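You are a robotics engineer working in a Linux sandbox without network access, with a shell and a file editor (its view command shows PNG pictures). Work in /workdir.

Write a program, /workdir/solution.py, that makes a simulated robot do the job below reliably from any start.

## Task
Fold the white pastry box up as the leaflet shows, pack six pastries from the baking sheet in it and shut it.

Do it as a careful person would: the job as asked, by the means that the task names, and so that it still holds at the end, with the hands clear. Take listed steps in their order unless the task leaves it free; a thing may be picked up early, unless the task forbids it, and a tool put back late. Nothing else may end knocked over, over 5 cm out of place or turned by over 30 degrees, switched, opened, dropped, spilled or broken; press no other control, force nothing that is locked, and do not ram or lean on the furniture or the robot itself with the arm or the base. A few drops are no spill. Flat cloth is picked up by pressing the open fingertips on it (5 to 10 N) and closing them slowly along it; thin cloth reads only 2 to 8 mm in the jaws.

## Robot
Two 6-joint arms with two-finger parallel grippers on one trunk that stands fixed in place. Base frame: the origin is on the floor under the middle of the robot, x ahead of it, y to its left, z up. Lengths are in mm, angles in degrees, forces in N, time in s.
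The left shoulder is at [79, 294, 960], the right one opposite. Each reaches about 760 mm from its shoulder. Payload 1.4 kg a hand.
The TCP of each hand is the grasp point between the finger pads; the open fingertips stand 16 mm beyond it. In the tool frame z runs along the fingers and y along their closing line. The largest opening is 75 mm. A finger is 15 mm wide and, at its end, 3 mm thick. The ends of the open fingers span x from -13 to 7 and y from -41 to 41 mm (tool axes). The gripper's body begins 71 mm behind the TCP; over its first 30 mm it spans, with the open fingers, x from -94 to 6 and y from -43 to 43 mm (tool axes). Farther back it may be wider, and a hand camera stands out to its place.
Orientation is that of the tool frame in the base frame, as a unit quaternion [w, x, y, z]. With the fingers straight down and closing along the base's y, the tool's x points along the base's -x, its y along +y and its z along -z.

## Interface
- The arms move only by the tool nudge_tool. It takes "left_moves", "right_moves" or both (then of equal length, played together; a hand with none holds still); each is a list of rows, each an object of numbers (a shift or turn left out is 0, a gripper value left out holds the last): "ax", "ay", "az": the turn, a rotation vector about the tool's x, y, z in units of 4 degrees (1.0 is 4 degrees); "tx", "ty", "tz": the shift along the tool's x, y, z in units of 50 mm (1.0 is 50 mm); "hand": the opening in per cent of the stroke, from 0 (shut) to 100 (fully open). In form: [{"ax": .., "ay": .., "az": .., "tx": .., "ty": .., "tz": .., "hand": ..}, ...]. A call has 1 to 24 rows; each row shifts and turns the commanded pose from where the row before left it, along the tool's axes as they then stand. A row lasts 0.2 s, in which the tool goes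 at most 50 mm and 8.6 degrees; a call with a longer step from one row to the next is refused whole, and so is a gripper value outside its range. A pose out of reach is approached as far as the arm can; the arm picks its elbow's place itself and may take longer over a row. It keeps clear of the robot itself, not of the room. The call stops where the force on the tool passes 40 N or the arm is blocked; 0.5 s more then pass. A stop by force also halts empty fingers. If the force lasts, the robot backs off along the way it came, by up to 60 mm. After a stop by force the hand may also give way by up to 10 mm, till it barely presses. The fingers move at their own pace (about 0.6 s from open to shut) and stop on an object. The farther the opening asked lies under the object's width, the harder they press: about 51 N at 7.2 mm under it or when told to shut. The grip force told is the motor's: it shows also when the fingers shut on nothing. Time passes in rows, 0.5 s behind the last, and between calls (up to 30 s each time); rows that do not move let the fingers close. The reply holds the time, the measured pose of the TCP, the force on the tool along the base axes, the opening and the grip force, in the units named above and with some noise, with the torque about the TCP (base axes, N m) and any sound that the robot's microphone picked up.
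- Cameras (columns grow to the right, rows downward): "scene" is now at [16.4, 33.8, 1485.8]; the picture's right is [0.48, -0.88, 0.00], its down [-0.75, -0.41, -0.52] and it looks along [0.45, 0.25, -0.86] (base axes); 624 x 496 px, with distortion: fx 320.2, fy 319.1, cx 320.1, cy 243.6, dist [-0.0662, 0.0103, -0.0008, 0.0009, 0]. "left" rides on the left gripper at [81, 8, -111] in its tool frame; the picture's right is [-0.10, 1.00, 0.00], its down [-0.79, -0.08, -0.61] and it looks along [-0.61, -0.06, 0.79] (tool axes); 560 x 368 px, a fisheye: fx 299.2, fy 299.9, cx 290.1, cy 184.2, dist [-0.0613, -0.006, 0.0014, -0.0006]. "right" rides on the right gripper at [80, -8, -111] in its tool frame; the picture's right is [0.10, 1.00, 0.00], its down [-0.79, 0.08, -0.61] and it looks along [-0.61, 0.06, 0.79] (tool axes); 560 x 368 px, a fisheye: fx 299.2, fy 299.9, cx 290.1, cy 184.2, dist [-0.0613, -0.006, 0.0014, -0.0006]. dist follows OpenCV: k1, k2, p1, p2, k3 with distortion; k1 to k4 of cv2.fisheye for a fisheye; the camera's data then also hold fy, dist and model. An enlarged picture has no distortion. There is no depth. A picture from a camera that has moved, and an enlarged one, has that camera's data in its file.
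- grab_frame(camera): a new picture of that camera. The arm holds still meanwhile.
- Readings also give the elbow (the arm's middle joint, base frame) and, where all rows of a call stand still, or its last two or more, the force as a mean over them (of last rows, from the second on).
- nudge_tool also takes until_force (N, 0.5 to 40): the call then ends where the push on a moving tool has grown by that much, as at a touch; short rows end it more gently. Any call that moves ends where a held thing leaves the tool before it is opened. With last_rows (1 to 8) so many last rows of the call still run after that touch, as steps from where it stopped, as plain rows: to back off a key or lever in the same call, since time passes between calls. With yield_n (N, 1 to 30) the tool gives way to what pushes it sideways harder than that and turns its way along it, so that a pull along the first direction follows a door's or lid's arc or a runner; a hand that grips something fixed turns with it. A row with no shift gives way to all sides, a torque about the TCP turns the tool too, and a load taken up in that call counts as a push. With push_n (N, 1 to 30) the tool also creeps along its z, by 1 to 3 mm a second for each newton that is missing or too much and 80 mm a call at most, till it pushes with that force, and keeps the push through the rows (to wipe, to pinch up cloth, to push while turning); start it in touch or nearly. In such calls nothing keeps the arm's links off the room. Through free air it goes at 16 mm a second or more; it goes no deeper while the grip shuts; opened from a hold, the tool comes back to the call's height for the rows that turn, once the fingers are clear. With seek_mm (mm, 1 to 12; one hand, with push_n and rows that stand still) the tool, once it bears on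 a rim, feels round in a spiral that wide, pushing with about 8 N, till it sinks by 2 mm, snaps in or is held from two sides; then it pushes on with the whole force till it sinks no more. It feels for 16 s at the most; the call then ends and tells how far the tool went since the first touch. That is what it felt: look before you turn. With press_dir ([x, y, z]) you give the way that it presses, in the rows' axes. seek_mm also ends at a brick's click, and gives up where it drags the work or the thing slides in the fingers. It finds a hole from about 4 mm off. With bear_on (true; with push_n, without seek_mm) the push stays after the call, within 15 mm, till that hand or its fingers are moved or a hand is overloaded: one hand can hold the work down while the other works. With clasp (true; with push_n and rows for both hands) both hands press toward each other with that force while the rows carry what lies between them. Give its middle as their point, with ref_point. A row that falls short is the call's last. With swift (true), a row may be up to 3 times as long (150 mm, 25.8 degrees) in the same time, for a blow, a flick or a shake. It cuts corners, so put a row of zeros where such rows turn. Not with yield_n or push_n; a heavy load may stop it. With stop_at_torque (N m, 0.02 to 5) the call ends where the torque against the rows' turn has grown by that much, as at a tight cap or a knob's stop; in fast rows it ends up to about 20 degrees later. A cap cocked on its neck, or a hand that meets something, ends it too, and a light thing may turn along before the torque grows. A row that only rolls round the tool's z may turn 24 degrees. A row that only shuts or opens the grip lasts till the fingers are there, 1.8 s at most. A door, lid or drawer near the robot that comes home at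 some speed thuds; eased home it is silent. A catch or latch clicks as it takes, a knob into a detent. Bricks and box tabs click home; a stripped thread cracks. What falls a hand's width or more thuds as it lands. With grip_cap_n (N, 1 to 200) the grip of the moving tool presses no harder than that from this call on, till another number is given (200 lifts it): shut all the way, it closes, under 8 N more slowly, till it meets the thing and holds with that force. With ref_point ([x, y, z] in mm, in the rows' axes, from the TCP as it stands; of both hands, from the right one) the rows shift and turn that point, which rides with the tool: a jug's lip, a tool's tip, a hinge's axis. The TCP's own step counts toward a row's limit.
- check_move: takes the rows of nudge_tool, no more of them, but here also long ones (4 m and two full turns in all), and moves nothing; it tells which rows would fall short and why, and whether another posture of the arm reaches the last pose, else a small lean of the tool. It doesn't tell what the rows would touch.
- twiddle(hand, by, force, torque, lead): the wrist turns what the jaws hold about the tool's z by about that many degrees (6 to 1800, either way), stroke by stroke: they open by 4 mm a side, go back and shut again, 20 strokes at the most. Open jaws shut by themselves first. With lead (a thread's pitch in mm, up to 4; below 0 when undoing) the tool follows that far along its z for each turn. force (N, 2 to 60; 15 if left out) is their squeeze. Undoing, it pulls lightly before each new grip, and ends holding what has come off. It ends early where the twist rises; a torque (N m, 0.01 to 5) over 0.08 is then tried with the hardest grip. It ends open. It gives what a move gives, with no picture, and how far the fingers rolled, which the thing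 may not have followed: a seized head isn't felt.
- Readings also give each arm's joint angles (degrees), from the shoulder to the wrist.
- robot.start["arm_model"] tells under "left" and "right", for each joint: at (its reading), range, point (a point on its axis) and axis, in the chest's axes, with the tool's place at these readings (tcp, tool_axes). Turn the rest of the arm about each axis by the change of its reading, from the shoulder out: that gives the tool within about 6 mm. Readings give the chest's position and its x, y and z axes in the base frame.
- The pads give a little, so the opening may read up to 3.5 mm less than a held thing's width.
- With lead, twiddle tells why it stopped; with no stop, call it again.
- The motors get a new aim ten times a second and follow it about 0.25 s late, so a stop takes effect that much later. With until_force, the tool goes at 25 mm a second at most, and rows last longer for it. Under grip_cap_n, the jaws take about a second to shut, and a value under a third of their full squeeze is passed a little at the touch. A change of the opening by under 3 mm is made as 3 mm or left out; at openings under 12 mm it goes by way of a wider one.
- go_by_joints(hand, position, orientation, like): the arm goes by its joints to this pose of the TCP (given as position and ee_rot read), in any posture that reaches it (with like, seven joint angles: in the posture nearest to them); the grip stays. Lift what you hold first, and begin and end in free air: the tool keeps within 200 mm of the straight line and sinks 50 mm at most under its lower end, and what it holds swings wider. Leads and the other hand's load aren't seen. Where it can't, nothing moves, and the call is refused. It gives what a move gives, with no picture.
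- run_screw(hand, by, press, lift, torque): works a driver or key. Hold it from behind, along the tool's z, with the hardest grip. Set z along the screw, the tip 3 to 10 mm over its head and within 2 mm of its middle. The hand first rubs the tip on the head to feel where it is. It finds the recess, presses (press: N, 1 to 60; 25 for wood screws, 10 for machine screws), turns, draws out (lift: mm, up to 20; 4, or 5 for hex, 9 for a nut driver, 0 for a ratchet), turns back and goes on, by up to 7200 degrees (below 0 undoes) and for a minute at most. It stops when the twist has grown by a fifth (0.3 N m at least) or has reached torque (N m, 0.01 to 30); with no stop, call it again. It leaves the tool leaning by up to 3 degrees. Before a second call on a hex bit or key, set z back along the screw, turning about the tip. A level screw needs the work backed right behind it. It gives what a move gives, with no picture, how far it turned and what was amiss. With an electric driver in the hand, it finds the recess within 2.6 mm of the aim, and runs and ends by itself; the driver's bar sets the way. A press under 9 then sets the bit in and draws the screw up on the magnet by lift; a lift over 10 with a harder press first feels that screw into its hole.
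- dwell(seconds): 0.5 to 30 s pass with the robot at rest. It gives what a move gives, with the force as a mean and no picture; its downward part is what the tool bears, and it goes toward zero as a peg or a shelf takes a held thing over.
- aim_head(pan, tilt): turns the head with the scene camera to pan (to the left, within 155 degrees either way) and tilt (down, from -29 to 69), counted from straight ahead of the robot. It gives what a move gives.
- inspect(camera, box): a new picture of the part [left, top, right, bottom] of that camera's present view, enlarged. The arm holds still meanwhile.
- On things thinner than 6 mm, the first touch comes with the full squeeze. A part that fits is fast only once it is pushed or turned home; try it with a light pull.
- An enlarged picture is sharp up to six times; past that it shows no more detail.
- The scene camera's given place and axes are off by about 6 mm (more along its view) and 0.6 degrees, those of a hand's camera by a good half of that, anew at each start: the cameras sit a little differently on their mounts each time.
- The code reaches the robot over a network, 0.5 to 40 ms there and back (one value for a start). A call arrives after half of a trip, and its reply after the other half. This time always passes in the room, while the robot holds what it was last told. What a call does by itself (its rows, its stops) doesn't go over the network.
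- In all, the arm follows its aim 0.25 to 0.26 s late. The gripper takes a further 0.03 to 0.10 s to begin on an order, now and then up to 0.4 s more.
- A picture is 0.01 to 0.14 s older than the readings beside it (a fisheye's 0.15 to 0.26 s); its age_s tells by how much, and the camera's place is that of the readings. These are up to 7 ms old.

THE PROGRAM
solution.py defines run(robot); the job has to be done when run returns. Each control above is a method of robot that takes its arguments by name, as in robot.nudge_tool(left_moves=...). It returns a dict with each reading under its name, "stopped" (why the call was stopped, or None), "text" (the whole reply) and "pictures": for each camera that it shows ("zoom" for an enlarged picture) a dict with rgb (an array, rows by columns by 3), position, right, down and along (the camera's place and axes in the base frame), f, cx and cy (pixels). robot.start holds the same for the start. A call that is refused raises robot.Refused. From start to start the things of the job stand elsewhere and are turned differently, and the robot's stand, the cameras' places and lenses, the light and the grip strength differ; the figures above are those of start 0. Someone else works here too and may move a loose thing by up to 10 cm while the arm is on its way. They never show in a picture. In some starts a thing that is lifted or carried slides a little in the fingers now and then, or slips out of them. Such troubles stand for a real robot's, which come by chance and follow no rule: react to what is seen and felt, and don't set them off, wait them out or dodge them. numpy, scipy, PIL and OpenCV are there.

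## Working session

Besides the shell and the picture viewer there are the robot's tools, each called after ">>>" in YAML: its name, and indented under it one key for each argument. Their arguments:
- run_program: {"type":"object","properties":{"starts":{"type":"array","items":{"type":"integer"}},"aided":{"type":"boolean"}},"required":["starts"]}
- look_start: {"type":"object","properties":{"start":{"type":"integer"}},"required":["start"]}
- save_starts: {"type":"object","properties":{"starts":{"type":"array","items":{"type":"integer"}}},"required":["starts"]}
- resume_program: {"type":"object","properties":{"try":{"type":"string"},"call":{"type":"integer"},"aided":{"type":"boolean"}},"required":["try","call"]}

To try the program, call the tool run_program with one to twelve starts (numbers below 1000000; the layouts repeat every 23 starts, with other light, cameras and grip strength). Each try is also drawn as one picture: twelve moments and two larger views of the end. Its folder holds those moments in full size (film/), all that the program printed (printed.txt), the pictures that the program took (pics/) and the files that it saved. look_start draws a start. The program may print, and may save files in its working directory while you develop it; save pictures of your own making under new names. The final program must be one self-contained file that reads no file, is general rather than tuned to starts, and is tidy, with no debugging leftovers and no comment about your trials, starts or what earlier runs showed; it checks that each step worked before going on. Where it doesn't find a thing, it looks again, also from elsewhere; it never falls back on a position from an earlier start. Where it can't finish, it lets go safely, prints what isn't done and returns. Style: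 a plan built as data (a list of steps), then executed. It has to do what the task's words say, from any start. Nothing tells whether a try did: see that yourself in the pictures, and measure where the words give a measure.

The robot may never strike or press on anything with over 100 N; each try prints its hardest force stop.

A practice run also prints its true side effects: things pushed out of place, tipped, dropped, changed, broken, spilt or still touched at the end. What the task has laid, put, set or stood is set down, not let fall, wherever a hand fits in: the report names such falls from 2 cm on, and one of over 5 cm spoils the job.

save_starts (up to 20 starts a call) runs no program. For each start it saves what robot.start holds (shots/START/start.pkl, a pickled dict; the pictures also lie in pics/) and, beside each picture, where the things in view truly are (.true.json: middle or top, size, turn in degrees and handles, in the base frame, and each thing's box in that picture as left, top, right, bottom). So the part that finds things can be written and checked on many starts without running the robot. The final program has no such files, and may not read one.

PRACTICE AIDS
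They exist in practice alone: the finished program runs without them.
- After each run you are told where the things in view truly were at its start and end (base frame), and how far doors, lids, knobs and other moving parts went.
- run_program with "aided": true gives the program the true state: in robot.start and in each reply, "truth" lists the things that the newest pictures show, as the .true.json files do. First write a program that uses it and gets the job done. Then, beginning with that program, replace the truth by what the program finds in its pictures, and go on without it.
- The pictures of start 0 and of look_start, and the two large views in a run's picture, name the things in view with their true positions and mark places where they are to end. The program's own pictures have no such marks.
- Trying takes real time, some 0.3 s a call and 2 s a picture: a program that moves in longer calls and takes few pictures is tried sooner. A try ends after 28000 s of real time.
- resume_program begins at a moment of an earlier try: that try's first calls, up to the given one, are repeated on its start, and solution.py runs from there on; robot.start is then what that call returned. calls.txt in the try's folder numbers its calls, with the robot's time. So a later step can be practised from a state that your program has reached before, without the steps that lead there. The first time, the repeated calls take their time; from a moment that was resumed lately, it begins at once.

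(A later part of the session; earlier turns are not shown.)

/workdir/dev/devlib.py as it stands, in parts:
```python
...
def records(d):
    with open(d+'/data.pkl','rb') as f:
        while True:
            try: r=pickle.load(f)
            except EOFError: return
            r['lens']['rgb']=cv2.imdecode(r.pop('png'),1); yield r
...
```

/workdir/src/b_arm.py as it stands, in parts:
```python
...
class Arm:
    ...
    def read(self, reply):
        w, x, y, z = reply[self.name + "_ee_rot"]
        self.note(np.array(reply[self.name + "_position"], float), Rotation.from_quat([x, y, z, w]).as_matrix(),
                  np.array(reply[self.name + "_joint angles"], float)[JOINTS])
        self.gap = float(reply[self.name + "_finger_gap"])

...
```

```bash
cd /workdir; cat src/e_fold.py
```

```text
# ---------------------------------------------------------------- moves of the hands

HOVER = TABLE + 110


def finger(side, gap):
    return TIP + Y * side * gap / 2


def above(aim, height=HOVER):
    return aim.shifted(Z * max(height - aim.point[2], 0), force=np.zeros(3))


def park_aim(arm):
    return Aim(vec(290, arm.side * 520, TABLE + 200), downward(arm.side * 35, 15), STROKE)


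@dataclass
class Grasp:
    """Where and how the fingers pinch a panel."""
    name: str
    length: float
    side: int
    along: float = 0.0
    slant: float = 0.0
    depth: float = 14.0

    def aim(self, box, fold, push=0.0, moment=0.0):
        crease = box.crease(self.name).slid(self.along)
        inward = crease.axis * np.sin(np.radians(self.slant)) - crease.way(fold) * np.cos(np.radians(self.slant))
        return Aim(crease.point(fold, self.length), frame(inward, self.side * crease.way(fold + 90)), 0,
                   TIP - Z * self.depth, -Z * push, crease.axis * moment)

    def entry(self, box, fold):
        """The open fingers astride the edge of the panel as it now stands."""
        angle, crease = box.fold(self.name), box.crease(self.name).slid(self.along)
        aside = self.depth * np.tan(np.radians(fold - angle))
        return replace(self.aim(box, fold), point=crease.point(angle, self.length) + crease.way(fold + 90) * aside / 2, gap=22 + aside)


class Job:
    def __init__(self, body, eyes, box):
        self.body, self.eyes, self.box = body, eyes, box
        self.left, self.right = body.arms

    def look(self, tag=''):
        self.box = self.eyes.look(self.box, tag)
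        return self.box

    def expect(self, name, angle):
        self.box = self.box.folded({name: angle})

    def rise(self, arm, height=HOVER):
        self.body.go(arm, above(arm.aim, height))

    def park(self, arm):
        self.body.travel({arm: park_aim(arm)})

    def hold_still(self, seconds):
        self.body.take(self.body.robot.dwell(seconds=seconds))

    def press(self, arm, aim):
        """Come down gently on the aim's point and take up its force."""
        free = replace(aim, force=np.zeros(3))
        self.body.go(arm, free.shifted(Z * 9))
        self.body.go(arm, free, aim, pace=6)

    def unpress(self, arm, height=TABLE + 70):
        """Take the force off where the hand now is, then lift it."""
        here = replace(arm.aim, point=arm.pose(arm.aim.at)[0])
        self.body.go(arm, replace(here, force=np.zeros(3)).shifted(Z * 2), pace=15)
        self.rise(arm, height)

    def lever(self, crease, length, angle, to=90, most=40, force=17, stay=2):
        """Prise a panel up by its edge while the other fingertip holds the card down behind its crease."""
        arm, flat = self.left, angle < 5
        back = 8.5 if flat else min(40, STROKE - 7 - length * np.cos(np.radians(angle)))
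        anchor = crease.origin - back * crease.out + Z * (CARD / 2)

        def reach(fold):
            edge = crease.point(fold, length) - anchor
            return np.hypot(edge @ crease.out, edge[2]), np.arctan2(edge[2], edge @ crease.out)

        span, rise = reach(angle)
        height = span * np.sin(rise + (np.arcsin(CARD / span) if flat else 0))
        stroke = [(np.degrees(rise - np.arcsin(height / span)), np.sqrt(span ** 2 - height ** 2))
                  for span, rise in map(reach, np.arange(angle, to + 1, 5))]
        stroke = [(lean, gap) for lean, gap in stroke if lean <= most]
        wide = min(STROKE, stroke[0][1] + 9)

        def aim(side, lean, gap, spread, push):
            axes = turn(crease.axis * lean) @ frame(-Z, side * crease.out)
            return Aim(anchor + Z, axes, gap, finger(-side, spread), -push * Z)

        (first, opening), (last, _) = stroke[0], stroke[-1]
        side = arm.best([1, -1], lambda way: [aim(way, lean, wide, wide, force) for lean in (first - 1, last)])
        self.body.travel({arm: above(aim(side, first - 1, wide, wide, 0), TABLE + 70)})
        self.press(arm, aim(side, first - 1, wide, wide, force))
        self.body.go(arm, aim(side, first, opening - 9, opening, force), rest=2, grip_cap_n=15 if flat else 9)
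        log('  lever', angle, 'back', back, 'gap', arm.gap, 'exp', vec(*stroke[0]), arm.miss())
        tight = opening - arm.gap + (6 if flat else 2.5)
        self.body.go(arm, *[aim(side, lean, gap - tight, gap, force) for lean, gap in stroke[1::2] + stroke[-1:]], pace=20)
        log('    gap', arm.gap, 'exp', vec(*stroke[-1]), arm.miss(), arm.push())
        self.look('  in')
        if stay:
            self.hold_still(stay)
        self.body.go(arm, aim(side, last, STROKE, STROKE, 0.6 * force), aim(side, last, STROKE, STROKE, 0), pace=15, rest=1)
        self.rise(arm, TABLE + 70)

    def pinch(self, arm, entry, held=None, grip=25):
        """Go in along the fingers and shut them on the card."""
        self.body.go(arm, entry.shifted(-entry.axes[:, 2] * 30), entry, pace=20)
        self.body.go(arm, replace(entry, gap=0), rest=1, grip_cap_n=grip)
        self.body.go(arm, replace(held or entry, gap=0), rest=2, pace=8)
        log('  pinch', arm.gap, arm.miss(), arm.push())
        if not 1.2 < arm.gap < 6:
            raise Failed("the fingers missed the card")

    def take(self, name, length, then, folds=(35, 45, 55, 65, 75, 90), depth=14.0, things=None):
        """Pinch a panel by its edge so that the aims of then(grasp) are in reach."""
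        arm, box, angle = self.left, self.box, self.box.fold(name)
        width = 25 if "lid" in name else 42

        def aims(option):
            grasp, fold = option
            entry = grasp.entry(box, fold)
            return [entry.shifted(-entry.axes[:, 2] * 30), entry, grasp.aim(box, fold)] + then(grasp)

        options = [(Grasp(name, length, side, along, slant, depth), max(fold, angle)) for fold in folds if fold <= angle + 38
                   for slant in (0, 20, -20, 35, -35) for along in (0, width, -width) for side in (1, -1)]
        grasp, fold = option = arm.best(options, aims, things=things)
        log('  take', option)
        over, entry, held = aims(option)[:3]
        self.body.travel({arm: above(over, TABLE + 70)})
        self.pinch(arm, entry, held)
        self.expect(name, fold)
        return grasp

    def swing(self, grasp, to, push=3, moment=0.0):
        """Fold the pinched panel to that angle."""
        first = self.box.fold(grasp.name)
        self.body.go(self.left, *[grasp.aim(self.box, fold, push, moment) for fold in np.linspace(first, to, 2 + int(abs(to - first) / 15))[1:]], pace=20)
        self.expect(grasp.name, to)

    def carry(self, grasp, poses):
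        """Move the box over the table by the pinched panel."""
        aims, fold = [], self.box.fold(grasp.name)
        for pose in poses:
            steps = 1 + int(abs(wrap(pose.yaw - self.box.yaw)) / 10)
            aims += [grasp.aim(self.box.toward(pose, share), fold) for share in np.arange(1, steps + 1) / steps]
            self.box = self.box.toward(pose, 1)
        self.body.go(self.left, grasp.aim(self.box, fold) if not aims else aims[0], *aims[1:], pace=25)

    def drop(self, grasp):
        aim = grasp.aim(self.box, self.box.fold(grasp.name))
        self.body.go(self.left, aim)
        self.body.go(self.left, *[replace(aim, gap=40)] * 3, aim.shifted(-aim.axes[:, 2] * 45, gap=40))

    def prise(self, name, hinge, edge, enough):
        """Lever a flat panel's edge up till it rests at that angle about the crease of the panel `hinge`."""
        for _ in range(6):
            box = self.look(name)
            crease = box.folded({PANELS[hinge].parent: 0}).crease(hinge)
            reach = box.on(name, edge) - crease.origin
            length, angle = np.hypot(reach @ crease.out, reach[2]), np.degrees(np.arctan2(reach[2], reach @ crease.out))
            if angle >= enough:
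                return
            crease = crease.slid(-25 * np.sign(crease.axis @ (crease.origin - self.left.points[0])))
            self.lever(crease, length, angle, most=34 if angle < 5 else 40)
            self.expect(name, box.fold(name) + 14)

    def tip_up(self, name, stage, then, to=91, seconds=10, push=7):
        """Hold the box by a side and tip it onto its flat front or back wall, so that the table folds that wall."""
        arm, box, crease = self.left, self.box, stage.crease(name)

        def grasp(option):
            wall, slant, inside = option
            way = np.sign(stage.crease(wall).axis @ crease.out)
            side = 1 if (Grasp(wall, 43.1, 1).aim(stage, 89).axes[:, 0] @ crease.out) < 0 else -1
            return Grasp(wall, 43.1, side, way * (76.7 - inside), way * slant, 25)

        def tipped(option, angle, force=push):
            return grasp(option).aim(stage, 89).turned(crease.origin, -crease.axis * angle, force=-Z * force)

        def aims(option):
            entry = replace(grasp(option).entry(box, 89), gap=26)
            return [entry.shifted(-entry.axes[:, 2] * 40), entry, grasp(option).aim(box, 89), grasp(option).aim(then, 89)] + [
                tipped(option, angle) for angle in np.linspace(0, to, 7)]

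        option = arm.best([(wall, slant, 56) for slant in (38, 42, 34) for wall in ("left side", "right side")], aims)
        over, entry, held, last, *path = aims(option)
        log('  tip', option)
        self.body.travel({arm: above(over, TABLE + 90)})
        self.body.go(arm, over)
        self.pinch(arm, entry, held, grip=200)
        self.body.go(arm, tipped(option, 0, 0), pace=25)
        self.body.go(arm, *path, pace=14)
        self.hold_still(seconds)
        self.body.go(arm, *[tipped(option, share * to, force) for share, force in ((0.82, 5), (0.66, 3), (0.44, 0), (0.22, 0), (0, 0))], last, pace=14)
        self.body.go(arm, *[replace(last, gap=30)] * 3, last.shifted(-last.axes[:, 2] * 40, gap=30))
        self.box = box.toward(then, 1)
        self.expect(name, 0.55 * to)

    def hold(self, arm, spots, others, force=9, leans=(30, 40, 50)):
        """Press the box on the table with the shut fingers, clear of the other hand's aims."""
        def aims(option):
            spot, lean, swing, roll = option
            point = self.box.at(*spot, CARD)
            away = turn(Z * swing) @ unit((point - arm.points[0]) * vec(1, 1, 0))
            axes = frame(away * np.sin(np.radians(lean)) - Z * np.cos(np.radians(lean)), cross(Z, away)) @ turn(Z * roll)
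            corners = TIP + np.array([(x, y, 0) for x in (-5, 6) for y in (-2.5, 2.5)])
            aim = Aim(point, axes, 0, corners[np.argmin(corners @ axes[2])], -Z * force)
            return [above(aim, TABLE + 70), aim]

        if arm.aim.force.any():
            if cKDTree(np.vstack([aim.hull() for aim in others])).query(arm.aim.hull())[0].min() > 35:
                return
            self.unpress(arm, TABLE + 70)
        options = [(spot, lean, swing, roll) for lean in leans for swing in (0, 25, -25, 70, -70)
                   for roll in (0, 180, 90, -90) for spot in spots]
        option = arm.best(options, aims, others + [self.body.other(arm).aim], self.box.cloud())
        over, aim = aims(option)
        self.body.travel({arm: over})
        self.press(arm, aim)
        log('  hold', option, arm.miss(), 'F', arm.push())

    def twist(self, name, spot, to, seconds=8, push=0):
        """Pinch an ear from above, stand its side upright and roll the hand about its crease."""
        arm, angle = self.left, self.box.fold(name)
        upright = self.box.folded({PANELS[name].parent: 89})

        def aim(side, fold, gap=0, force=0):
            box = upright.folded({name: fold})
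            return Aim(box.on(name, spot), frame(-Z, side * box.crease(name).way(fold + 90)), gap, TIP - vec(7, 0, 11), -Z * force)

        def arc(side, first, last):
            return [aim(side, fold, force=push) for fold in np.linspace(first, last, 2 + int(abs(last - first) / 14))]

        side = arm.best([1, -1], lambda way: [aim(way, angle).shifted(Z * 35)] + arc(way, angle, to)[::2] + [aim(way, to)])
        entry = replace(aim(side, angle, 26), point=self.box.on(name, spot))
        path = arm.swing_to(entry.shifted(Z * 35)) + arc(side, angle, to)
        self.hold(self.right, [(u, v) for v in (-140, -155) for u in (0, -45, 45, -80, 80)], path)
        self.body.travel({arm: entry.shifted(Z * 35)})
        self.pinch(arm, entry, aim(side, angle))
        self.body.go(arm, *arc(side, angle, to), pace=20)
        log('  twisted', arm.miss(), arm.push(), turn_of(arm.pose()[1] @ arm.aim.axes.T))
        self.hold_still(seconds)
        self.look(' twisted')
        rest = 0.57 * to + 5
        self.body.go(arm, *arc(side, to, rest), aim(side, rest), pace=20)
        self.body.go(arm, *[aim(side, rest, 24)] * 3, aim(side, rest, 24).shifted(Z * 35))
        self.expect(name, 0.57 * to)

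    def roll_over(self):
        """Push the inner wall over with one fingertip, then squeeze it against the front wall."""
        arm, box, rest = self.right, self.box, self.box.fold("front wall")
        crease = box.crease("front wall")
        stages = [(rest, 0, 0, 15, 0), (75, 3, 2, 15, 1.5), (88, 10, 8, 15, 3.5), (89, 25, 13, 17, 5), (90, 44, 13, 20, 6), (90, 62, 15, 23, 7.5),
                  (90, 80, 18, 23, 10), (90, 92, 26, 20, 12), (90, 94, 42, 16, 11), (90, 92, 62, 8, 6), (90, 90, 90, 0, 2)]

        def aim(option, front, top, inner, tilt, force):
            u, side, lean = option
            folded = box.folded({"front wall": front, "wall top": top, "inner wall": inner})
            point, way = folded.on("inner wall", (u, -153, 0)), crease.way(front + top + inner + 90)
            axes = turn(-crease.axis * tilt) @ turn(box.axes[:, 1] * lean) @ frame(-Z, -side * crease.out)
            gap = 62 if top < 85 else (CARD / 2 + (crease.origin - point) @ crease.out) / np.cos(np.radians(tilt)) + 8 * (inner < 30)
            return Aim(point, axes, gap, finger(side, gap) + X * (6 if axes[2, 0] < 0 else -5), force * (way if top < 70 else -Z))

        def aims(option):
            path = [aim(option, *stage) for stage in stages]
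            near = path[0].shifted(crease.out * 22)
            return [near.shifted(Z * 50), near] + path

        options = [(u, side, lean) for lean in (-20, -30, -40) for u in (0, -25, -55) for side in (1, -1)]
        option = arm.best(options, lambda option: aims(option)[::2],
                          things=box.cloud("front wall", "wall top", "inner wall", "left front ear", "right front ear"))
        log('  roll', option)
        path = aims(option)
        self.hold(self.left, [(u, 35) for u in (0, 30, -30)], path, 18, (12, 20))
        self.body.travel({arm: path[0]})
        self.body.go(arm, *path[1:3], pace=15, grip_cap_n=25)
        gain = 1.0
        for stage, aim in zip(stages[1:], path[3:]):
            self.body.insist(arm, replace(aim, force=aim.force * gain), pace=8)
            log('  ', stage, 'gain', gain, 'miss', arm.miss() @ box.axes, 'F', arm.push() @ box.axes, 'gap', arm.gap, aim.gap)
            self.look(' roll')
            if aim.gap == 62:
                gain = np.clip(0.5 * gain + 0.5 * (arm.push() @ unit(aim.force)) / np.linalg.norm(aim.force), 0.6, 1.8)
        self.body.insist(arm, replace(arm.aim, gap=0), rest=3, grip_cap_n=200)
        self.look(' squeezed')
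        log(arm.gap, arm.miss())
        base = replace(arm.aim.about(TIP), point=arm.pose()[0])
        for cap, push in ((25, 20), (14, 20), (200, 0)):
            self.body.insist(arm, replace(base, force=-Z * push), rest=3, grip_cap_n=cap, pace=12)
            log(cap, push, arm.gap, arm.miss(), arm.push(), self.body.reply['right_gripper_force'])
            self.look(' pushed')
        self.body.go(arm, *[replace(arm.aim.about(TIP * vec(1, 0, 1)), gap=30, force=np.zeros(3))] * 3)
        self.body.go(arm, arm.aim.shifted(-arm.aim.axes[:, 2] * 60))

    def crease_flap(self, name, moment, to, seconds):
        """Pinch a flap of the raised lid, lay the lid on the table and bend the flap well over."""
        arm, box = self.left, self.box
        flat = box.folded({"back wall": 0, "lid": 0})
        grasp = self.take(name, 35.1, lambda grasp: [grasp.aim(flat, fold, 8, moment) for fold in (60, 105, min(to, 150))], (25, 36), 12,
                          flat.cloud(name, "lid"))
        start, raised = self.box.fold(name), box.fold("back wall")
        self.body.go(arm, *[grasp.aim(flat.folded({"back wall": raised * (1 - share)}), start + (70 - start) * share, 6 * share, moment * share)
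                            for share in (0.33, 0.67, 1)], pace=20, grip_cap_n=200)
        self.box = flat.folded({name: 70})
        self.swing(grasp, to, 8, moment)
        log('   ', arm.miss() @ box.axes, arm.push() @ box.axes)
        self.look(' swung')
        self.hold_still(seconds)
        self.box = flat.folded({name: to})
        self.swing(grasp, 0.58 * to + 3, 2)
        self.box = box.folded({name: 0.58 * to})
        self.drop(grasp)
        self.rise(arm, TABLE + 130)

    def lid_tool(self, tilt, lean):
        """Tool axes that close across the lid's crease, the fingers pointing back by tilt and to the left by lean."""
        crease = self.box.crease("back wall")
        return turn(crease.axis * tilt) @ turn(crease.out * lean) @ frame(-Z, crease.out)

    def raise_lid(self):
        """Swing the lid over by its flap with one fingertip while the other hand holds the front wall."""
        left, right, box = self.left, self.right, self.box
        crease, rest, flap = box.crease("back wall"), box.fold("back wall"), box.fold("lid flap")
        back, plane = crease.out, np.array([crease.out, Z])
        stages = [(rest, 0, 28), (28, 3, 28), (44, 7, 28), (60, 10, 28), (76, 11, 28), (88, 14, 32), (90, 28, 38), (90, 43, 44), (90, 57, 46)]

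        def clamp(option):
            aim = Aim(box.at(option[0], -73.3, 26), self.lid_tool(0, option[1]), 26)
            return [aim.shifted(-aim.axes[:, 2] * 45), aim]

        def lift(wall, lid, tilt):
            shape = box.folded({"back wall": wall, "lid": lid, "lid flap": flap + 2})
            point, normal = shape.on("lid flap", (70, 278, 0)), shape.crease("lid flap").way(flap + 92)
            lever = cross(crease.axis, point - shape.crease("lid" if wall > 80 else "back wall").origin) @ normal
            return Aim(point, self.lid_tool(-tilt, min(0, 1.2 * (tilt - 38))), 0, TIP - Y * 2, normal * 160 / lever)

        over, held = clamp(right.best([(u, lean) for lean in (-35, -25, -45) for u in (-60, -40, -78)], clamp,
                                      things=box.on("left side", FACES["left side"])))
        near = lift(*stages[0]).shifted(back * 18, force=np.zeros(3))
        self.body.travel({right: above(over, TABLE + 100), left: left.over(near, TABLE + 150)})
        self.body.go(right, over, held, pace=20)
        self.body.go(right, replace(held, gap=0), rest=1, grip_cap_n=40)
        self.body.go(right, replace(held, gap=0, force=-4 * Z), pace=10)
        self.body.go(left, near.shifted(Z * 45), near, pace=20)
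        drift = self.body.guide(left, near, np.zeros(3), plane)
        for stage in stages[1:]:
            drift = self.body.guide(left, lift(*stage), drift, plane, 1 + 2 * (stage == stages[-1]))
            if stage[0] == 88:
                away = held.shifted(Z * 12 - held.axes[:, 2] * 20)
                self.body.go(right, held, held, held, away, away.shifted(Z * 20 - back * 90))
        self.box = self.box.folded({"back wall": 90, "lid": 57})

    def tuck(self):
        """Take the lid over with one fingertip and push its flap in with the other, while the left hand backs the box."""
        left, right = self.left, self.right
        box = self.look(' lid')
        hinge, back = box.folded({"back wall": 90}).crease("lid"), box.axes[:, 1]
        bending = [(63, 44, 38, STROKE, 0), (66, 42, 27, STROKE, 0), (66, 29, 27, STROKE, 0.4), (66, 19, 27, STROKE, 1), (66, 9, 27, STROKE, 2.6),
                   (67, -7, 27, STROKE, 7.5), (73, -6, 25, STROKE, 8), (79, -5, 24, STROKE, 8)]

        def astride(option, lid, ahead, depth, gap, push=0.0, down=1.2):
            """The front fingertip is that far ahead of the lid's edge and under its face; the rear one lies on the lid."""
            u, lean = option
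            point = box.folded({"back wall": 90, "lid": lid}).on("lid", (u, 263 + ahead, depth))
            axes = self.lid_tool(np.degrees(np.arcsin(depth / gap)) + lid - 90, lean)
            weight = down * hinge.way(lid + 90)
            return Aim(point, axes, gap, finger(-1, gap) + X * 5, weight - push * hinge.way(lid), cross(gap * axes[:, 1] / 1000, weight))

        def taking(option, lid, down=0.0):
            return astride(option, lid, 15, 64, STROKE, 0, down)

        def aims(option):
            return [taking(option, 57).shifted(Z * 25 - back * 25), taking(option, 57), astride(option, 91, 2, -4, STROKE, 0, 12)] + [
                astride(option, *stage) for stage in bending]

        def backing(tilt, force):
            axes = turn(-hinge.axis * tilt) @ frame(-Z, cross(-Z, back))
            return Aim(box.at(option[0], 78, 33), axes, 50, TIP - X * 4, -force * (back + 0.3 * Z))

        def backs(tilt):
            return [backing(tilt, 0).shifted(Z * 70 + back * 30), backing(tilt, 0).shifted(back * 20), backing(tilt, 16)]

        option = right.best([(u, lean) for lean in (-25, -30, -35, -40) for u in (-50, -40)], aims)
        stop = left.best([42, 35, 50], backs, aims(option)[1:])
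        log('  tuck', option, stop, right.margin(aims(option)))
        lid = box.fold("lid")
        self.body.travel({right: aims(option)[0]})
        drift = self.body.guide(right, taking(option, lid - 4), np.zeros(3), np.array([back, Z]))
        self.body.go(right, taking(option, lid + 1).shifted(drift), pace=8)
        self.body.move({right: [taking(option, lid + 1, 1.2).shifted(drift)], left: [left.aim.shifted(Z * 10, force=np.zeros(3))]}, pace=6)
        self.body.go(left, left.aim.shifted(Z * 30 + back * 60), pace=20)
        self.look(' handed')
        self.body.travel({left: backs(stop)[0]})
        self.body.go(left, backs(stop)[1], backing(stop, 0.5), pace=15)
        lower = 0.0
        for stage in bending:
            aim, way = astride(option, *stage), hinge.way(stage[0] + 90)
            self.body.move({right: [aim.shifted(drift - lower * way)], left: [backing(stop, max(0.5, aim.force @ back))]},
                           pace=1.3 if 0.5 < stage[4] < 3 else 8, grip_cap_n=200)
            miss = right.pose(aim.at)[0] + lower * way - aim.point
            drift = drift - 0.7 * (miss - (miss @ hinge.axis) * hinge.axis if stage[4] < 1 else (miss @ way) * way)
            log('  ', vec(*stage), 'miss', vec(miss @ hinge.way(stage[0]), miss @ way), 'F', right.push() @ box.axes, aim.force @ box.axes, 'gap', right.gap,
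                turn_of(right.pose()[1] @ aim.axes.T) @ box.axes, 'L', left.miss() @ box.axes)
            seen = self.look(' tuck')
            if stage == bending[0]:
                crease = seen.crease("lid")
                lower = (crease.origin - right.pose(finger(1, aim.gap) + X * 5)[0]) @ crease.way(seen.fold("lid") + 90) - CARD / 2
                log('  lower', lower)
        drift = drift - lower * way
        self.body.move({right: [astride(option, 80, 0, 23, STROKE, 0, 2).shifted(drift)], left: [backing(stop, 0.5)]}, pace=8)
        self.look(' let')
        for stage in ((82, 2, 7, STROKE, 0, 2), (86, 2, 2, STROKE, 0, 4), (90, 2, -3, STROKE, 0, 8)):
            self.body.insist(right, astride(option, *stage).shifted(drift), pace=6)
            log('  ', stage, right.miss() @ box.axes, right.push() @ box.axes, self.body.reply['right_contact_force'])
            self.look(' home')
        self.body.insist(left, backing(stop, 4), pace=8)
        self.hold_still(10)
        self.look(' pressed')
        self.body.insist(left, backing(stop, 0), pace=8)
        self.body.go(left, *backs(stop)[1::-1], pace=15)
        self.look(' free')
        self.unpress(right, TABLE + 100)
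        self.body.travel({left: park_aim(left), right: park_aim(right)})
```

```bash
cd /workdir/dev; for f in devlib.py xr.py xc.py x3.py x4.py x5.py x6.py x7.py fake.py off.py mk lg mont.py v12.py v13.py v10.py; do echo "=== $f"; cat $f; done
```

```text
=== devlib.py

# ---- development helpers
import pickle, os, json, time
DRY=os.getcwd()=='/tmp/dry'
np.set_printoptions(precision=1,suppress=True,linewidth=220)
def r1(x): return round(float(x),1) if isinstance(x,(float,np.floating)) else x
def log(*a):
    with open('log.txt','a') as f: f.write(' '.join(str(r1(x)) for x in a)+'\n')
EXTRA={}
def record(s,r):
    for k,p in r['pictures'].items():
        with open('data.pkl','ab') as f: pickle.dump(dict(n=s.n,kind=k,lens={a:b for a,b in p.items() if a!='rgb'},png=cv2.imencode('.png',p['rgb'])[1],truth=r.get('truth'),**{a:g() for a,g in EXTRA.items()}),f)
def records(d):
    with open(d+'/data.pkl','rb') as f:
        while True:
            try: r=pickle.load(f)
            except EOFError: return
            r['lens']['rgb']=cv2.imdecode(r.pop('png'),1); yield r
class Counted:
    def __init__(s,robot,n=0): s._r=robot; s.n=n; s.start=robot.start; s.Refused=robot.Refused; s.truth={}; s.note(robot.start)
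    def note(s,r):
        s.fresh={}
        for t in r.get('truth') or []:
            n=t['name']; n=n[17:] if n.startswith('white pastry box ') else n
            s.truth[n]=t; s.fresh[n]=t
    def __getattr__(s,k):
        f=getattr(s._r,k)
        def g(**kw):
            s.n+=1; r=f(**kw)
            if r.get('pictures'):
                s.note(r)
                if not DRY and k in('inspect','grab_frame'): record(s,r)
            return r
        return g
    def __getstate__(s): return {}
    def __setstate__(s,d): pass
def true_box(robot):
    t=robot.truth['white pastry box']
    return Box(t['centre'][0],t['centre'][1],t['yaw'],{k:v['now'] for k,v in robot.truth.items() if 'now' in v})
def checkpoint(name,body,**things):
    r=body.robot; body.robot=None; rep=body.reply; body.reply=None
    d=dict(n=r.n,truth=r.truth,arms=[{k:(vars(v) if isinstance(v,Aim) else v) for k,v in vars(a).items()} for a in body.arms],things=things)
    pickle.dump(d,open(f'ck_{name}.pkl','wb')); body.robot=r; body.reply=rep; log('CHECKPOINT',name,'call',r.n)
def restore(path,robot):
    d=pickle.load(open(path,'rb')); body=Body.__new__(Body); arms=[]
    for v in d['arms']:
        a=Arm.__new__(Arm); vars(a).update(v); a.aim=Aim(**v['aim']); arms.append(a)
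    body.left,body.right=arms; body.arms=tuple(arms); body.robot=Counted(robot,d['n']); body.robot.truth=d['truth']; body.reply=robot.start
    return body,d['things']
def peek(body,point,half=60):
    "zoomed scene picture round a point, for the true state"
    u=body.scene.pixels(point); body.robot.inspect(camera='scene',box=[int(u[0]-half),int(u[1]-half*.8),int(u[0]+half),int(u[1]+half*.8)])
    f=body.robot.fresh; b=f.get('white pastry box')
    return {k:v['now'] for k,v in f.items() if abs(v.get('now',0))>0.4},(b['centre'],b['yaw'],b['tilt']) if b else None
def exact_box(things,folds):
    "pose from the true pivots"
    t=things['white pastry box']; v=vec(t['centre'][0],t['centre'][1],t['yaw'])
    def res(p):
        b=Box(*p,folds); r=[*(p-v)*vec(1,1,1)]
        for k,h in things.items():
            if k in PANELS and 'pivot' in h and PANELS[k].parent in('base',):
                c=b.crease(k); d=np.array(h['pivot'])-c.origin; r+=[d[0],d[1]]
        return r
    return Box(*least_squares(res,v).x,folds)
class Oracle:
    "the true state in the gauge of the calibration"
    def __init__(s,body,scene,calibrated,true): s.body=body; s.scene=scene; s.cal=calibrated; s.true=true; s.box=calibrated; s.n=0
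    def look(s,prior,tag=''):
        if DRY: log('look',tag); return prior
        r=s.body.robot; seen={}
        for v,h in((60,115),(-110,55),(230,55)):
            if v!=60 and not any(k not in seen for k,p in PANELS.items() if k!='base' and (p.outline[:,1].mean()<0)==(v<0)): continue
            if v!=60 and tag.startswith(' '): continue
            u=s.scene.pixels(prior.at(0,v,30)); r.inspect(camera='scene',box=[int(u[0]-h),int(u[1]-h*.8),int(u[0]+h),int(u[1]+h*.8)]); seen.update(r.fresh)
        folds={**prior.folds,**{k:v['now'] for k,v in seen.items() if 'now' in v and k in PANELS}}
        t=exact_box(seen if 'white pastry box' in seen else r.truth,folds); p=s.cal.at(s.true.local(vec(t.x,t.y,TABLE)))
        s.box=Box(p[0],p[1],t.yaw+s.cal.yaw-s.true.yaw,folds)
        if abs(wrap(s.box.yaw-prior.yaw))>120: s.box.yaw=wrap(s.box.yaw+180)
        short=lambda k:''.join(w[0] for w in k.split())
        log(f'[{r.n} {s.body.reply["time_s"]:.0f}s] {tag}:',vec(s.box.x,s.box.y,s.box.yaw),'tilt',r.truth['white pastry box']['tilt'],' '.join(f'{short(k)}{"" if k in seen else "?"}={v:.1f}' for k,v in folds.items() if abs(v)>1.5))
        return s.box
=== xr.py
def resume(path,robot):
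    body,th=restore(path,robot)
    eyes=Oracle(body,View.of(th['scene']),Box(*th['box']),Box(*th.get('true',(400,192,-70))))
    return Job(body,eyes,Box(*th.get('now',th['box']),th.get('folds',{})))
def save(name,job):
    e=job.eyes; p=lambda b:(b.x,b.y,b.yaw)
    checkpoint(name,job.body,scene=e.scene.lens,box=p(e.cal),true=p(e.true),now=p(job.box),folds=job.box.folds)
def move(job,goal,n='right side'):
    a=job.box.fold(n); g=job.take(n,43.1,lambda g:[g.aim(goal,89)],folds=(89,)); job.carry(g,[goal]); job.drop(g)
=== xc.py
def calibration_aims(arm,box,count=8):
    rng=np.random.default_rng(1); found=[]
    for _ in range(1500):
        seen=box.at(rng.uniform(-60,60),rng.uniform(-110,110),0); away=seen-arm.points[0]
        axes=downward(np.degrees(np.arctan2(away[1],away[0]))+rng.uniform(-75,75),rng.uniform(-20,30),rng.uniform(-50,50))
        along=axes@arm.camera[1][:,2]; camera=seen-along*rng.uniform(220,330)
        aim=Aim(camera+axes@(TIP-arm.camera[0]),axes,STROKE)
        hand=np.vstack(hand_parts(STROKE)+[arm.camera[0],vec(-44,0,-180)])@axes.T+aim.tcp()
        if hand[:,2].min()<TABLE+55 or hand[:,0].min()<210 or hand[:,0].max()>600 or along[2]>-.55: continue
        q=arm.angles_for(aim,None,12)
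        if q is not None: found.append((aim,q[0]))
        if len(found)>=80: break
    Q=np.array([q for _,q in found]); pick=[int(np.argmin(np.linalg.norm(Q-Q.mean(0),axis=1)))]
    while len(pick)<count: pick.append(int(np.argmax(np.min([np.linalg.norm(Q-Q[i],axis=1) for i in pick],axis=0))))
    order=[pick.pop(0)]
    while pick: order.append(pick.pop(int(np.argmin([np.abs(Q[i]-Q[order[-1]]).max() for i in pick]))))
    return [found[i][0] for i in order]
def calibrate(body,box):
    sightings=[]; known=np.zeros(27); true=box
    for arm in body.arms:
        aims=calibration_aims(arm,box)
        body.travel({arm:aims[0].shifted(Z*70)})
        for aim in aims:
            body.travel({arm:aim},rest=1); shot=hand_shot(body,arm)
            v=shot.view(arm.offset,arm.mount); v=replace(v,place=box.at(true.local(v.place)),axes=box.axes@true.axes.T@v.axes)
            fitted,info,good,n=fit_view(v,box,[10,10,10,3,3,3])
            if good>=100 and good>=.8*n:
                root=np.linalg.cholesky(np.linalg.inv(np.linalg.inv(info)+np.diag([.6]*3+[.15]*3)**2)).T
                sightings.append((shot,fitted,root))
            log(arm.name,good,n,fitted.place-v.place,turn_of(fitted.axes@v.axes.T),'miss',arm.miss())
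        body.travel({arm:aims[0].shifted(Z*70)}); body.travel({arm:park_aim(arm)})
    known,errors,true,rms=fit_arms(body.arms,sightings,box,known)
    for arm in body.arms:
        arm.offset,arm.mount=errors[arm]; arm.aim=Aim(*arm.pose(),arm.gap); log(arm.name,arm.offset,arm.mount)
    log('box',true,'rms',rms,'n',len(sightings))
    return true
=== x3.py
def run(robot):
    job=resume('/workdir/runs/034_start20/ck_A.pkl',robot); L=job.left; R=job.right
    job.box=job.box.folded({'right side':82,'right front ear':0,'right back ear':0})
    S=Box(400,290,-92); A=Box(395,250,-3); T=152
    n='right side'; g=job.take(n,43.1,lambda g:[g.aim(job.box.toward(S,.5),89),g.aim(S,89),g.aim(S,T,4)],folds=(89,))
    job.carry(g,[Box(390,260,-30),Box(400,290,-60),S]); job.swing(g,T,4); job.hold_still(10); job.look(' bent'); job.swing(g,90,2); job.drop(g); job.rise(L); job.look(' r')
    n='left side'; g=job.take(n,43.1,lambda g:[g.aim(job.box,T,4),g.aim(job.box,90),g.aim(job.box.toward(A,.5),90),g.aim(A,90)],folds=(89,))
    job.swing(g,T,4); job.hold_still(10); job.look(' bent'); job.swing(g,90,2); job.carry(g,[Box(400,290,-60),Box(390,260,-30),A]); job.drop(g); job.rise(L)
    job.look('sides'); save('sides',job)
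    for n in('right back ear','right front ear','left back ear','left front ear'):
        job.look(' '+n); job.twist(n,(143 if 'right' in n else -143,104 if 'back' in n else -105,1.4),150,8,push=0)
    job.rise(L); job.unpress(R); job.park(R); job.look('ears'); save('ears',job)
    job.tip_up('front wall',Box(420,300,0),Box(420,250,15)); job.rise(L); job.look('front'); save('front',job)
    job.roll_over(); job.unpress(L); job.park(R); job.hold_still(5); job.look('rolled'); save('rolled',job)
=== x4.py
def carry_by(job,name,goal,via=()):
    g=job.take(name,43.1,lambda g:[g.aim(p,89) for p in (*via,goal)],folds=(89,)); job.carry(g,[*via,goal]); job.drop(g); job.rise(job.left)
def run(robot):
    job=resume('/workdir/runs/042_start20/ck_rolled.pkl',robot); L=job.left; R=job.right
    carry_by(job,'left side',Box(420,270,-7)); job.look(' moved')
    job.tip_up('back wall',Box(420,270,-7),Box(420,260,-3),to=48,seconds=1); job.rise(L); job.look('back'); 
    carry_by(job,'right side',Box(420,245,12)); job.look(' moved'); save('back',job)
    job.crease_flap('lid flap',18,4); job.look('flap'); save('flap',job)
    carry_by(job,'right side',Box(380,350,-90),[Box(400,300,-45)]); job.look('moved')
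    job.crease_flap('right lid wing',13,2); job.look('wing')
    carry_by(job,'left side',Box(380,250,-90)); job.look('moved')
    job.crease_flap('left lid wing',13,2); job.look('wing'); save('wings',job)
    carry_by(job,'left side',Box(420,270,-7),[Box(400,280,-45)]); job.look('moved')
    job.tip_up('back wall',Box(420,270,-7),Box(420,260,-3)); job.rise(L); job.look('back')
    carry_by(job,'left side',Box(420,245,8)); job.look(' moved'); save('open',job)
=== x5.py
def carry_by(job,name,goal,via=()):
    g=job.take(name,43.1,lambda g:[g.aim(p,89) for p in (*via,goal)],folds=(89,)); job.carry(g,[*via,goal]); job.drop(g); job.rise(job.left)
def both(job,n,m):
    job.crease_flap(n,m,*((100,1) if 'flap' in n else (157,10))); job.look(n)
def run(robot):
    job=resume('/workdir/runs/043_start20/ck_back.pkl',robot); L=job.left; R=job.right
    carry_by(job,'right side',Box(460,245,15)); job.look(' moved')
    both(job,'lid flap',.36); save('flap',job)
    carry_by(job,'right side',Box(380,350,-90),[Box(400,300,-45)]); job.look('moved')
    both(job,'right lid wing',.25)
    carry_by(job,'left side',Box(380,250,-90)); job.look('moved')
    both(job,'left lid wing',.25); save('wings',job)
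    carry_by(job,'left side',Box(410,235,8),[Box(400,280,-45)]); job.look('moved'); save('open',job)
    job.shut(); job.look('shut'); job.hold_still(30); job.look('shut')
=== x6.py
def carry_by(job,name,goal,via=()):
    g=job.take(name,43.1,lambda g:[g.aim(p,89) for p in (*via,goal)],folds=(89,)); job.carry(g,[*via,goal]); job.drop(g); job.rise(job.left)
def run(robot):
    job=resume('/workdir/runs/048_start20/ck_open.pkl',robot); L=job.left; R=job.right
    for a in job.body.arms: a.range[2,0]=14
    carry_by(job,'left side',Box(425,240,27)); job.look('moved')
    job.raise_lid(); save('raised',job)
    job.tuck(); job.look('shut'); job.hold_still(30); job.look(' shut'); job.hold_still(30); job.look(' shut')
=== x7.py
def run(robot):
    t=time.time(); log('begin',time.strftime('%X')); robot=Counted(robot); body=Body(robot)
    EXTRA['arms']=lambda:[(a.true_angles(),a.gap) for a in body.arms]
    pickle.dump({k:v for k,v in robot.start.items() if k!='pictures'}|{'pictures':{k:{a:b for a,b in p.items() if a!='rgb'} for k,p in robot.start['pictures'].items()}},open('start.pkl','wb'))
    body.travel({a:park_aim(a) for a in body.arms}); body.take(robot.aim_head(pan=14,tilt=58))
    v=View.of(robot.grab_frame(camera='scene')['pictures']['scene'])
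    for p,h in(((470,290),150),((420,-170),90)):
        u=v.pixels(vec(*p,TABLE)); robot.inspect(camera='scene',box=[int(u[0]-h),int(u[1]-h*.8),int(u[0]+h),int(u[1]+h*.8)])
    body.take(robot.dwell(seconds=20))
    log('end',time.strftime('%X'),time.time()-t,body.reply['time_s'])
=== fake.py
import pickle,numpy as np,json,sys,os,time
from scipy.spatial.transform import Rotation as Ro
from scipy.spatial import cKDTree
import functools
@functools.lru_cache(200)
def _hp(gap):
    P=[]
    for z in np.arange(16,-72,-7.):
        x0=np.interp(-z,[-16,12,58,71],[-5,-28,-85,-90]); t=np.interp(-z,[-16,12,55],[2.5,6,25])
        P+=[(x,sd*(gap/2+y),z) for x in np.linspace(x0,6,7) for y in(0,t) for sd in(1,-1)]
    P+=[(x,y,z) for x in np.linspace(-94,6,8) for y in np.linspace(-45,45,7) for z in(-71,-90,-110,-135)]
    P+=[(-44+45*np.cos(a),45*np.sin(a),z) for a in np.arange(0,6.28,.4) for z in np.arange(-140,-300,-15.)]
    P+=[(88+x,y,-120+z) for x in(-18,0,18) for y in(-25,0,25) for z in(-18,0,18)]+[(x,0,-160+x/2.2) for x in range(0,80,10)]
    return np.array(P,float)
def hand_points(gap): return _hp(round(gap))
class Fake:
    "ideal kinematic robot, to try the rows offline"
    class Refused(Exception): pass
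    def __init__(s,n,poses=None):
        s.start=pickle.load(open(f'/workdir/shots/{n}/start.pkl','rb')); s.calls=0; s.rows=0
        s.start['truth']=json.load(open(f'/workdir/shots/{n}/pics/000_scene.true.json'))['things']
        s.r=dict(s.start,stopped=None,text=''); s.P={};s.M={}
        for h in('left','right'):
            w,x,y,z=s.r[h+'_ee_rot']; R=Ro.from_quat([x,y,z,w]).as_matrix(); p=np.array(s.r[h+'_position'],float); s.P[h]=[p,R]; c=s.start['pictures'][h]
            s.M[h]={k:R.T@(c[k]-(p if k=='position' else 0)) for k in('position','right','down','along')}
    def nudge_tool(s,**kw):
        s.calls+=1; n=0; track={}
        for h in('left','right'):
            p,R=s.P[h]; rows=kw.get(h+'_moves',[]); track[h]=[(p,R)]; n=max(n,len(rows)); assert len(rows)<=24
            for r in rows:
                t=np.array([r.get(k,0) for k in('tx','ty','tz')])*50.; a=np.array([r.get(k,0) for k in('ax','ay','az')])*4.
                assert np.linalg.norm(t)<=50 and np.linalg.norm(a)<=8.6,(t,a)
                p=p+R@t; R=R@Ro.from_rotvec(np.radians(a)).as_matrix()
                if 'hand' in r: s.r[h+'_finger_gap']=max(2.5,r['hand']*.75)
                track[h].append((p,R))
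            s.P[h]=[p,R]; x,y,z,w=Ro.from_matrix(R).as_quat(); s.r[h+'_position']=p; s.r[h+'_ee_rot']=[w,x,y,z]
        worst=[1e9]*3
        for i in range(1,n+1):
            pts={}
            for h in track:
                p,R=track[h][min(i,len(track[h])-1)]; pts[h]=hand_points(s.r[h+'_finger_gap'])@R.T+p; P=pts[h]; B=P[hand_points(0)[:,2]<-30]
                worst[1]=min(worst[1],B[:,2].min()-740); worst[2]=min(worst[2],np.maximum(P[:,0]-150,P[:,2]-895).min())
            worst[0]=min(worst[0],cKDTree(pts['left']).query(pts['right'])[0].min())
        if worst[0]<25 or worst[1]<8 or worst[2]<15:
            with open('log.txt','a') as f: f.write(f'  !! call {s.calls}: hands {worst[0]:.0f} table {worst[1]:.0f} plate {worst[2]:.0f}\n')
        s.rows+=n; s.r['time_s']+=.5+.2*n
        return dict(s.r,pictures={})
    def dwell(s,**k): return dict(s.r,pictures={})
    def aim_head(s,**k): return dict(s.r,pictures={})
    def grab_frame(s,camera):
        c=dict(s.start['pictures'][camera])
        if camera!='scene':
            p,R=s.P[camera]
            for k,v in s.M[camera].items(): c[k]=R@v+(p if k=='position' else 0)
        return dict(pictures={camera:c},truth=s.start['truth'],text='',stopped=None)
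    def inspect(s,camera,box): return dict(pictures={'zoom':s.grab_frame(camera)['pictures'][camera]},truth=s.start['truth'],text='',stopped=None)
if __name__=='__main__':
    os.makedirs('/tmp/dry',exist_ok=True); os.chdir('/tmp/dry'); open('log.txt','w')
    exec(open('/workdir/solution.py').read())
    def _read(self,reply):
        w,x,y,z=reply[self.name+'_ee_rot']; self.note(np.array(reply[self.name+'_position'],float),Rotation.from_quat([x,y,z,w]).as_matrix(),self.told if hasattr(self,'told') else np.array(reply[self.name+'_joint angles'],float)[JOINTS]); self.gap=float(reply[self.name+'_finger_gap'])
    Arm.read=_read
    _rf=Arm.row_for
    Arm.row_for=lambda self,q,torque,gap:_rf(self,q,torque*0,gap)
    f=Fake(int(sys.argv[1])); _restore=restore
    def restore(path,robot):
        b,th=_restore(path,robot)
        for a in b.arms: f.P[a.name]=list(a.chain(a.told)[:2])
        b.take(f.nudge_tool()); return b,th
    t=time.time(); run(f); print('dry ok',f.calls,'calls',f.rows,'rows',round(f.r['time_s']),'s; cpu',round(time.time()-t,1))
=== off.py
"offline: the program's parts with an ideal robot"
import sys,os,glob
sys.path.insert(0,'/workdir/dev')
from fake import Fake
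os.makedirs('/tmp/dry',exist_ok=True); os.chdir('/tmp/dry')
for f in sorted(glob.glob('/workdir/src/[a-z]_*.py'))+['/workdir/dev/devlib.py']: exec(compile(open(f).read(),f,'exec'))
def offline(n=20): return Body(Counted(Fake(n)))
=== mk
#!/bin/bash
cd /workdir; cat src/[a-z]_*.py dev/devlib.py $(for f in "$@"; do echo dev/$f; done) > solution.py; python3 -c "import ast,sys;exec(compile(open('solution.py').read(),'solution.py','exec'))" && echo built
=== lg
#!/bin/bash
# last log, without the folds named by the first argument
d=$(ls -d /workdir/runs/*|tail -${2:-1}|head -1); date -u +%H:%M; sed -E "s/ (${1:-zz})\??=-?[0-9.]+//g; s/Grasp\(name=|length=|, depth//g" $d/log.txt | cut -c1-170
=== mont.py
import sys,glob
from PIL import Image,ImageDraw
def mont(files,cols=3,out='/tmp/m.png',scale=1.0):
    ims=[Image.open(f).convert('RGB') for f in files]
    w=int(max(i.width for i in ims)*scale);h=int(max(i.height for i in ims)*scale)
    W=Image.new('RGB',(w*cols,h*((len(ims)+cols-1)//cols)))
    for k,(i,f) in enumerate(zip(ims,files)):
        i=i.resize((int(i.width*scale),int(i.height*scale)),Image.LANCZOS); ImageDraw.Draw(i).text((3,3),f.split('/')[-1],fill=(255,255,0))
        W.paste(i,(w*(k%cols),h*(k//cols)))
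    W.save(out)
if __name__=='__main__':
    run=sorted(glob.glob('/workdir/runs/*'))[-1] if sys.argv[1]=='-' else glob.glob('/workdir/runs/%s*'%sys.argv[1])[0]
    cols=int(sys.argv[2]); scale=float(sys.argv[3]); files=[]
    for pat in sys.argv[4:]:
        files+=[f for f in sorted(glob.glob(run+'/pics/'+pat+'.png')) if '/000_' not in f or pat.startswith('000')] or sorted(glob.glob(run+'/'+pat+'.png'))
    mont(files,cols,scale=scale); print(run,len(files))
=== v12.py
exec(open('/workdir/dev/off.py').read())
tiles=[]
for s in range(23):
    st=pickle.load(open(f'/workdir/shots/{s}/start.pkl','rb')); v=View.of(st['pictures']['scene'])
    xs=np.arange(900,50,-4.); ys=np.arange(800,-500,-4.)
    P=np.stack([*np.meshgrid(xs,ys,indexing='ij'),np.full((len(xs),len(ys)),TABLE)],-1)
    im=sample(v.rgb,v.pixels(P),0).copy()
    for x in (200,400,600): im[int((900-x)/4),::3]=(0,255,255)
    for y in (-200,0,200,400,600): im[::3,int((800-y)/4)]=(0,255,255)
    cv2.putText(im,str(s),(4,18),0,.6,(255,255,0),2); tiles.append(im)
    if s<23: print(s,st['head pan, tilt'],v.place.round(),v.rgb.shape,end=' | ')
tiles+= [tiles[0]*0]*2
cv2.imwrite('/tmp/m.png',np.vstack([np.hstack(tiles[i:i+5]) for i in range(0,25,5)])[...,::-1])
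=== v13.py
import cv2,numpy as np,sys
rows=[]
for f in sys.argv[1:]:
    im=cv2.imread(f).astype(np.float32); b=cv2.GaussianBlur(im,(0,0),.7)
    c=np.log((b[...,0]+8)/(b[...,2]+8)); g=np.clip((c+.9)/1.0*255,0,255)
    rows.append(np.vstack([im,np.dstack([g]*3)]))
cv2.imwrite('/tmp/m.png',np.hstack(rows))
=== v10.py
exec(open('/workdir/dev/off.py').read())
from PIL import Image
def load(run,n):
    d=json.load(open(f'/workdir/runs/{run}/pics/{n}.json')); d={k:(np.array(v) if isinstance(v,list) else v) for k,v in d.items()}
    d['rgb']=np.array(Image.open(f'/workdir/runs/{run}/pics/{n}.png').convert('RGB')); return View.of(d)
F={'right side':89,'left side':89,'front wall':90,'wall top':80,'inner wall':99,'back wall':90.6,'lid':59,'lid flap':82,'left lid wing':90,'right lid wing':91}
for e in('right front ear','left front ear','right back ear','left back ear'): F[e]=89
v=load('050_start20','475_zoom'); box=Box(405,237.7,7.7,F); ref=Box(405.3,238.7,7.7)
im=cv2.resize(v.rgb,None,fx=4,fy=4,interpolation=cv2.INTER_CUBIC)
for n,p in PANELS.items():
    px=v.pixels(box.on(n,lifted(p.outline,0)))
    if n in('lid','lid flap','left side','front wall','left lid wing'): cv2.polylines(im,[((px+.5)*4).astype(np.int32)],True,(0,255,0),1)
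c=(v.pixels(ref.at(-35.7,-63.1,105.4))+.5)*4; cv2.circle(im,c.astype(int),5,(255,0,0),-1)
Image.fromarray(im[400:1600,700:2000]).save('/tmp/m.png')
th=pickle.load(open('/workdir/runs/048_start20/ck_open.pkl','rb'))['things']; print(th['box'],th['true'])
```

```bash
cd /workdir; cat > dev/v14.py <<'EOF'
exec(open('/workdir/dev/off.py').read())
tiles=[]
for s in (5,8,10,11,13,16,17,22):
    R=list(records(f'/workdir/runs/059_start{s}'))
    tiles.append(R[0]['lens']['rgb'])
    if s==5:
        for r in R: print(r['n'],r['kind'],{k:v for k,v in r['lens'].items() if k!='rgb'})
        for t in R[0]['truth']: print({k:v for k,v in t.items() if k not in('box',)}) if 'pastry box ' not in t['name'] else None
cv2.imwrite('/tmp/m.png',np.vstack([np.hstack(tiles[i:i+3]+[tiles[0]*0]*(3-len(tiles[i:i+3]))) for i in range(0,8,3)])[...,::-1])
EOF
python3 dev/v14.py
```

```text
3 scene {'position': array([  23.9,   17.4, 1487. ]), 'right': array([ 0.2, -1. ,  0. ]), 'down': array([-0.8, -0.2, -0.5]), 'along': array([ 0.5,  0.1, -0.8]), 'f': 299.7, 'cx': 320.1, 'cy': 243.6, 'fy': 298.7, 'dist': array([-0.1,  0. , -0. ,  0. ,  0. ]), 'model': 'radial', 'age_s': 0.09}
4 zoom {'position': array([  23.9,   17.4, 1487. ]), 'right': array([ 0.2, -1. ,  0. ]), 'down': array([-0.8, -0.2, -0.5]), 'along': array([ 0.5,  0.1, -0.8]), 'f': 592.6, 'cx': 424.2, 'cy': 268.0, 'age_s': 0.073}
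5 zoom {'position': array([  23.9,   17.4, 1487. ]), 'right': array([ 0.2, -1. ,  0. ]), 'down': array([-0.8, -0.2, -0.5]), 'along': array([ 0.5,  0.1, -0.8]), 'f': 996.7, 'cx': -34.7, 'cy': 111.1, 'age_s': 0.07}
{'name': 'white pastry box', 'centre': [417.0, 296.0, 741.0], 'size': [203.0, 153.0, 3.0], 'yaw': -68.0, 'tilt': 0, 'foot_top_z': [740.0, 743.0]}
{'name': 'pastry', 'centre': [416.0, -70.0, 753.0], 'size': [43.0, 42.0, 19.0], 'yaw': 99.0, 'tilt': 0, 'foot_top_z': [744.0, 763.0]}
{'name': 'pastry', 'centre': [345.0, -37.0, 753.0], 'size': [43.0, 42.0, 19.0], 'yaw': -139.0, 'tilt': 0, 'foot_top_z': [744.0, 763.0]}
{'name': 'pastry', 'centre': [377.0, 34.0, 753.0], 'size': [43.0, 42.0, 19.0], 'yaw': 130.0, 'tilt': 0, 'foot_top_z': [744.0, 763.0]}
{'name': 'pastry', 'centre': [383.0, -141.0, 753.0], 'size': [43.0, 42.0, 19.0], 'yaw': -161.0, 'tilt': 0, 'foot_top_z': [744.0, 763.0]}
{'name': 'pastry', 'centre': [448.0, 1.0, 753.0], 'size': [43.0, 42.0, 19.0], 'yaw': -88.0, 'tilt': 0, 'foot_top_z': [744.0, 763.0]}
{'name': 'pastry', 'centre': [312.0, -108.0, 753.0], 'size': [43.0, 42.0, 19.0], 'yaw': 106.0, 'tilt': 0, 'foot_top_z': [744.0, 763.0]}
```

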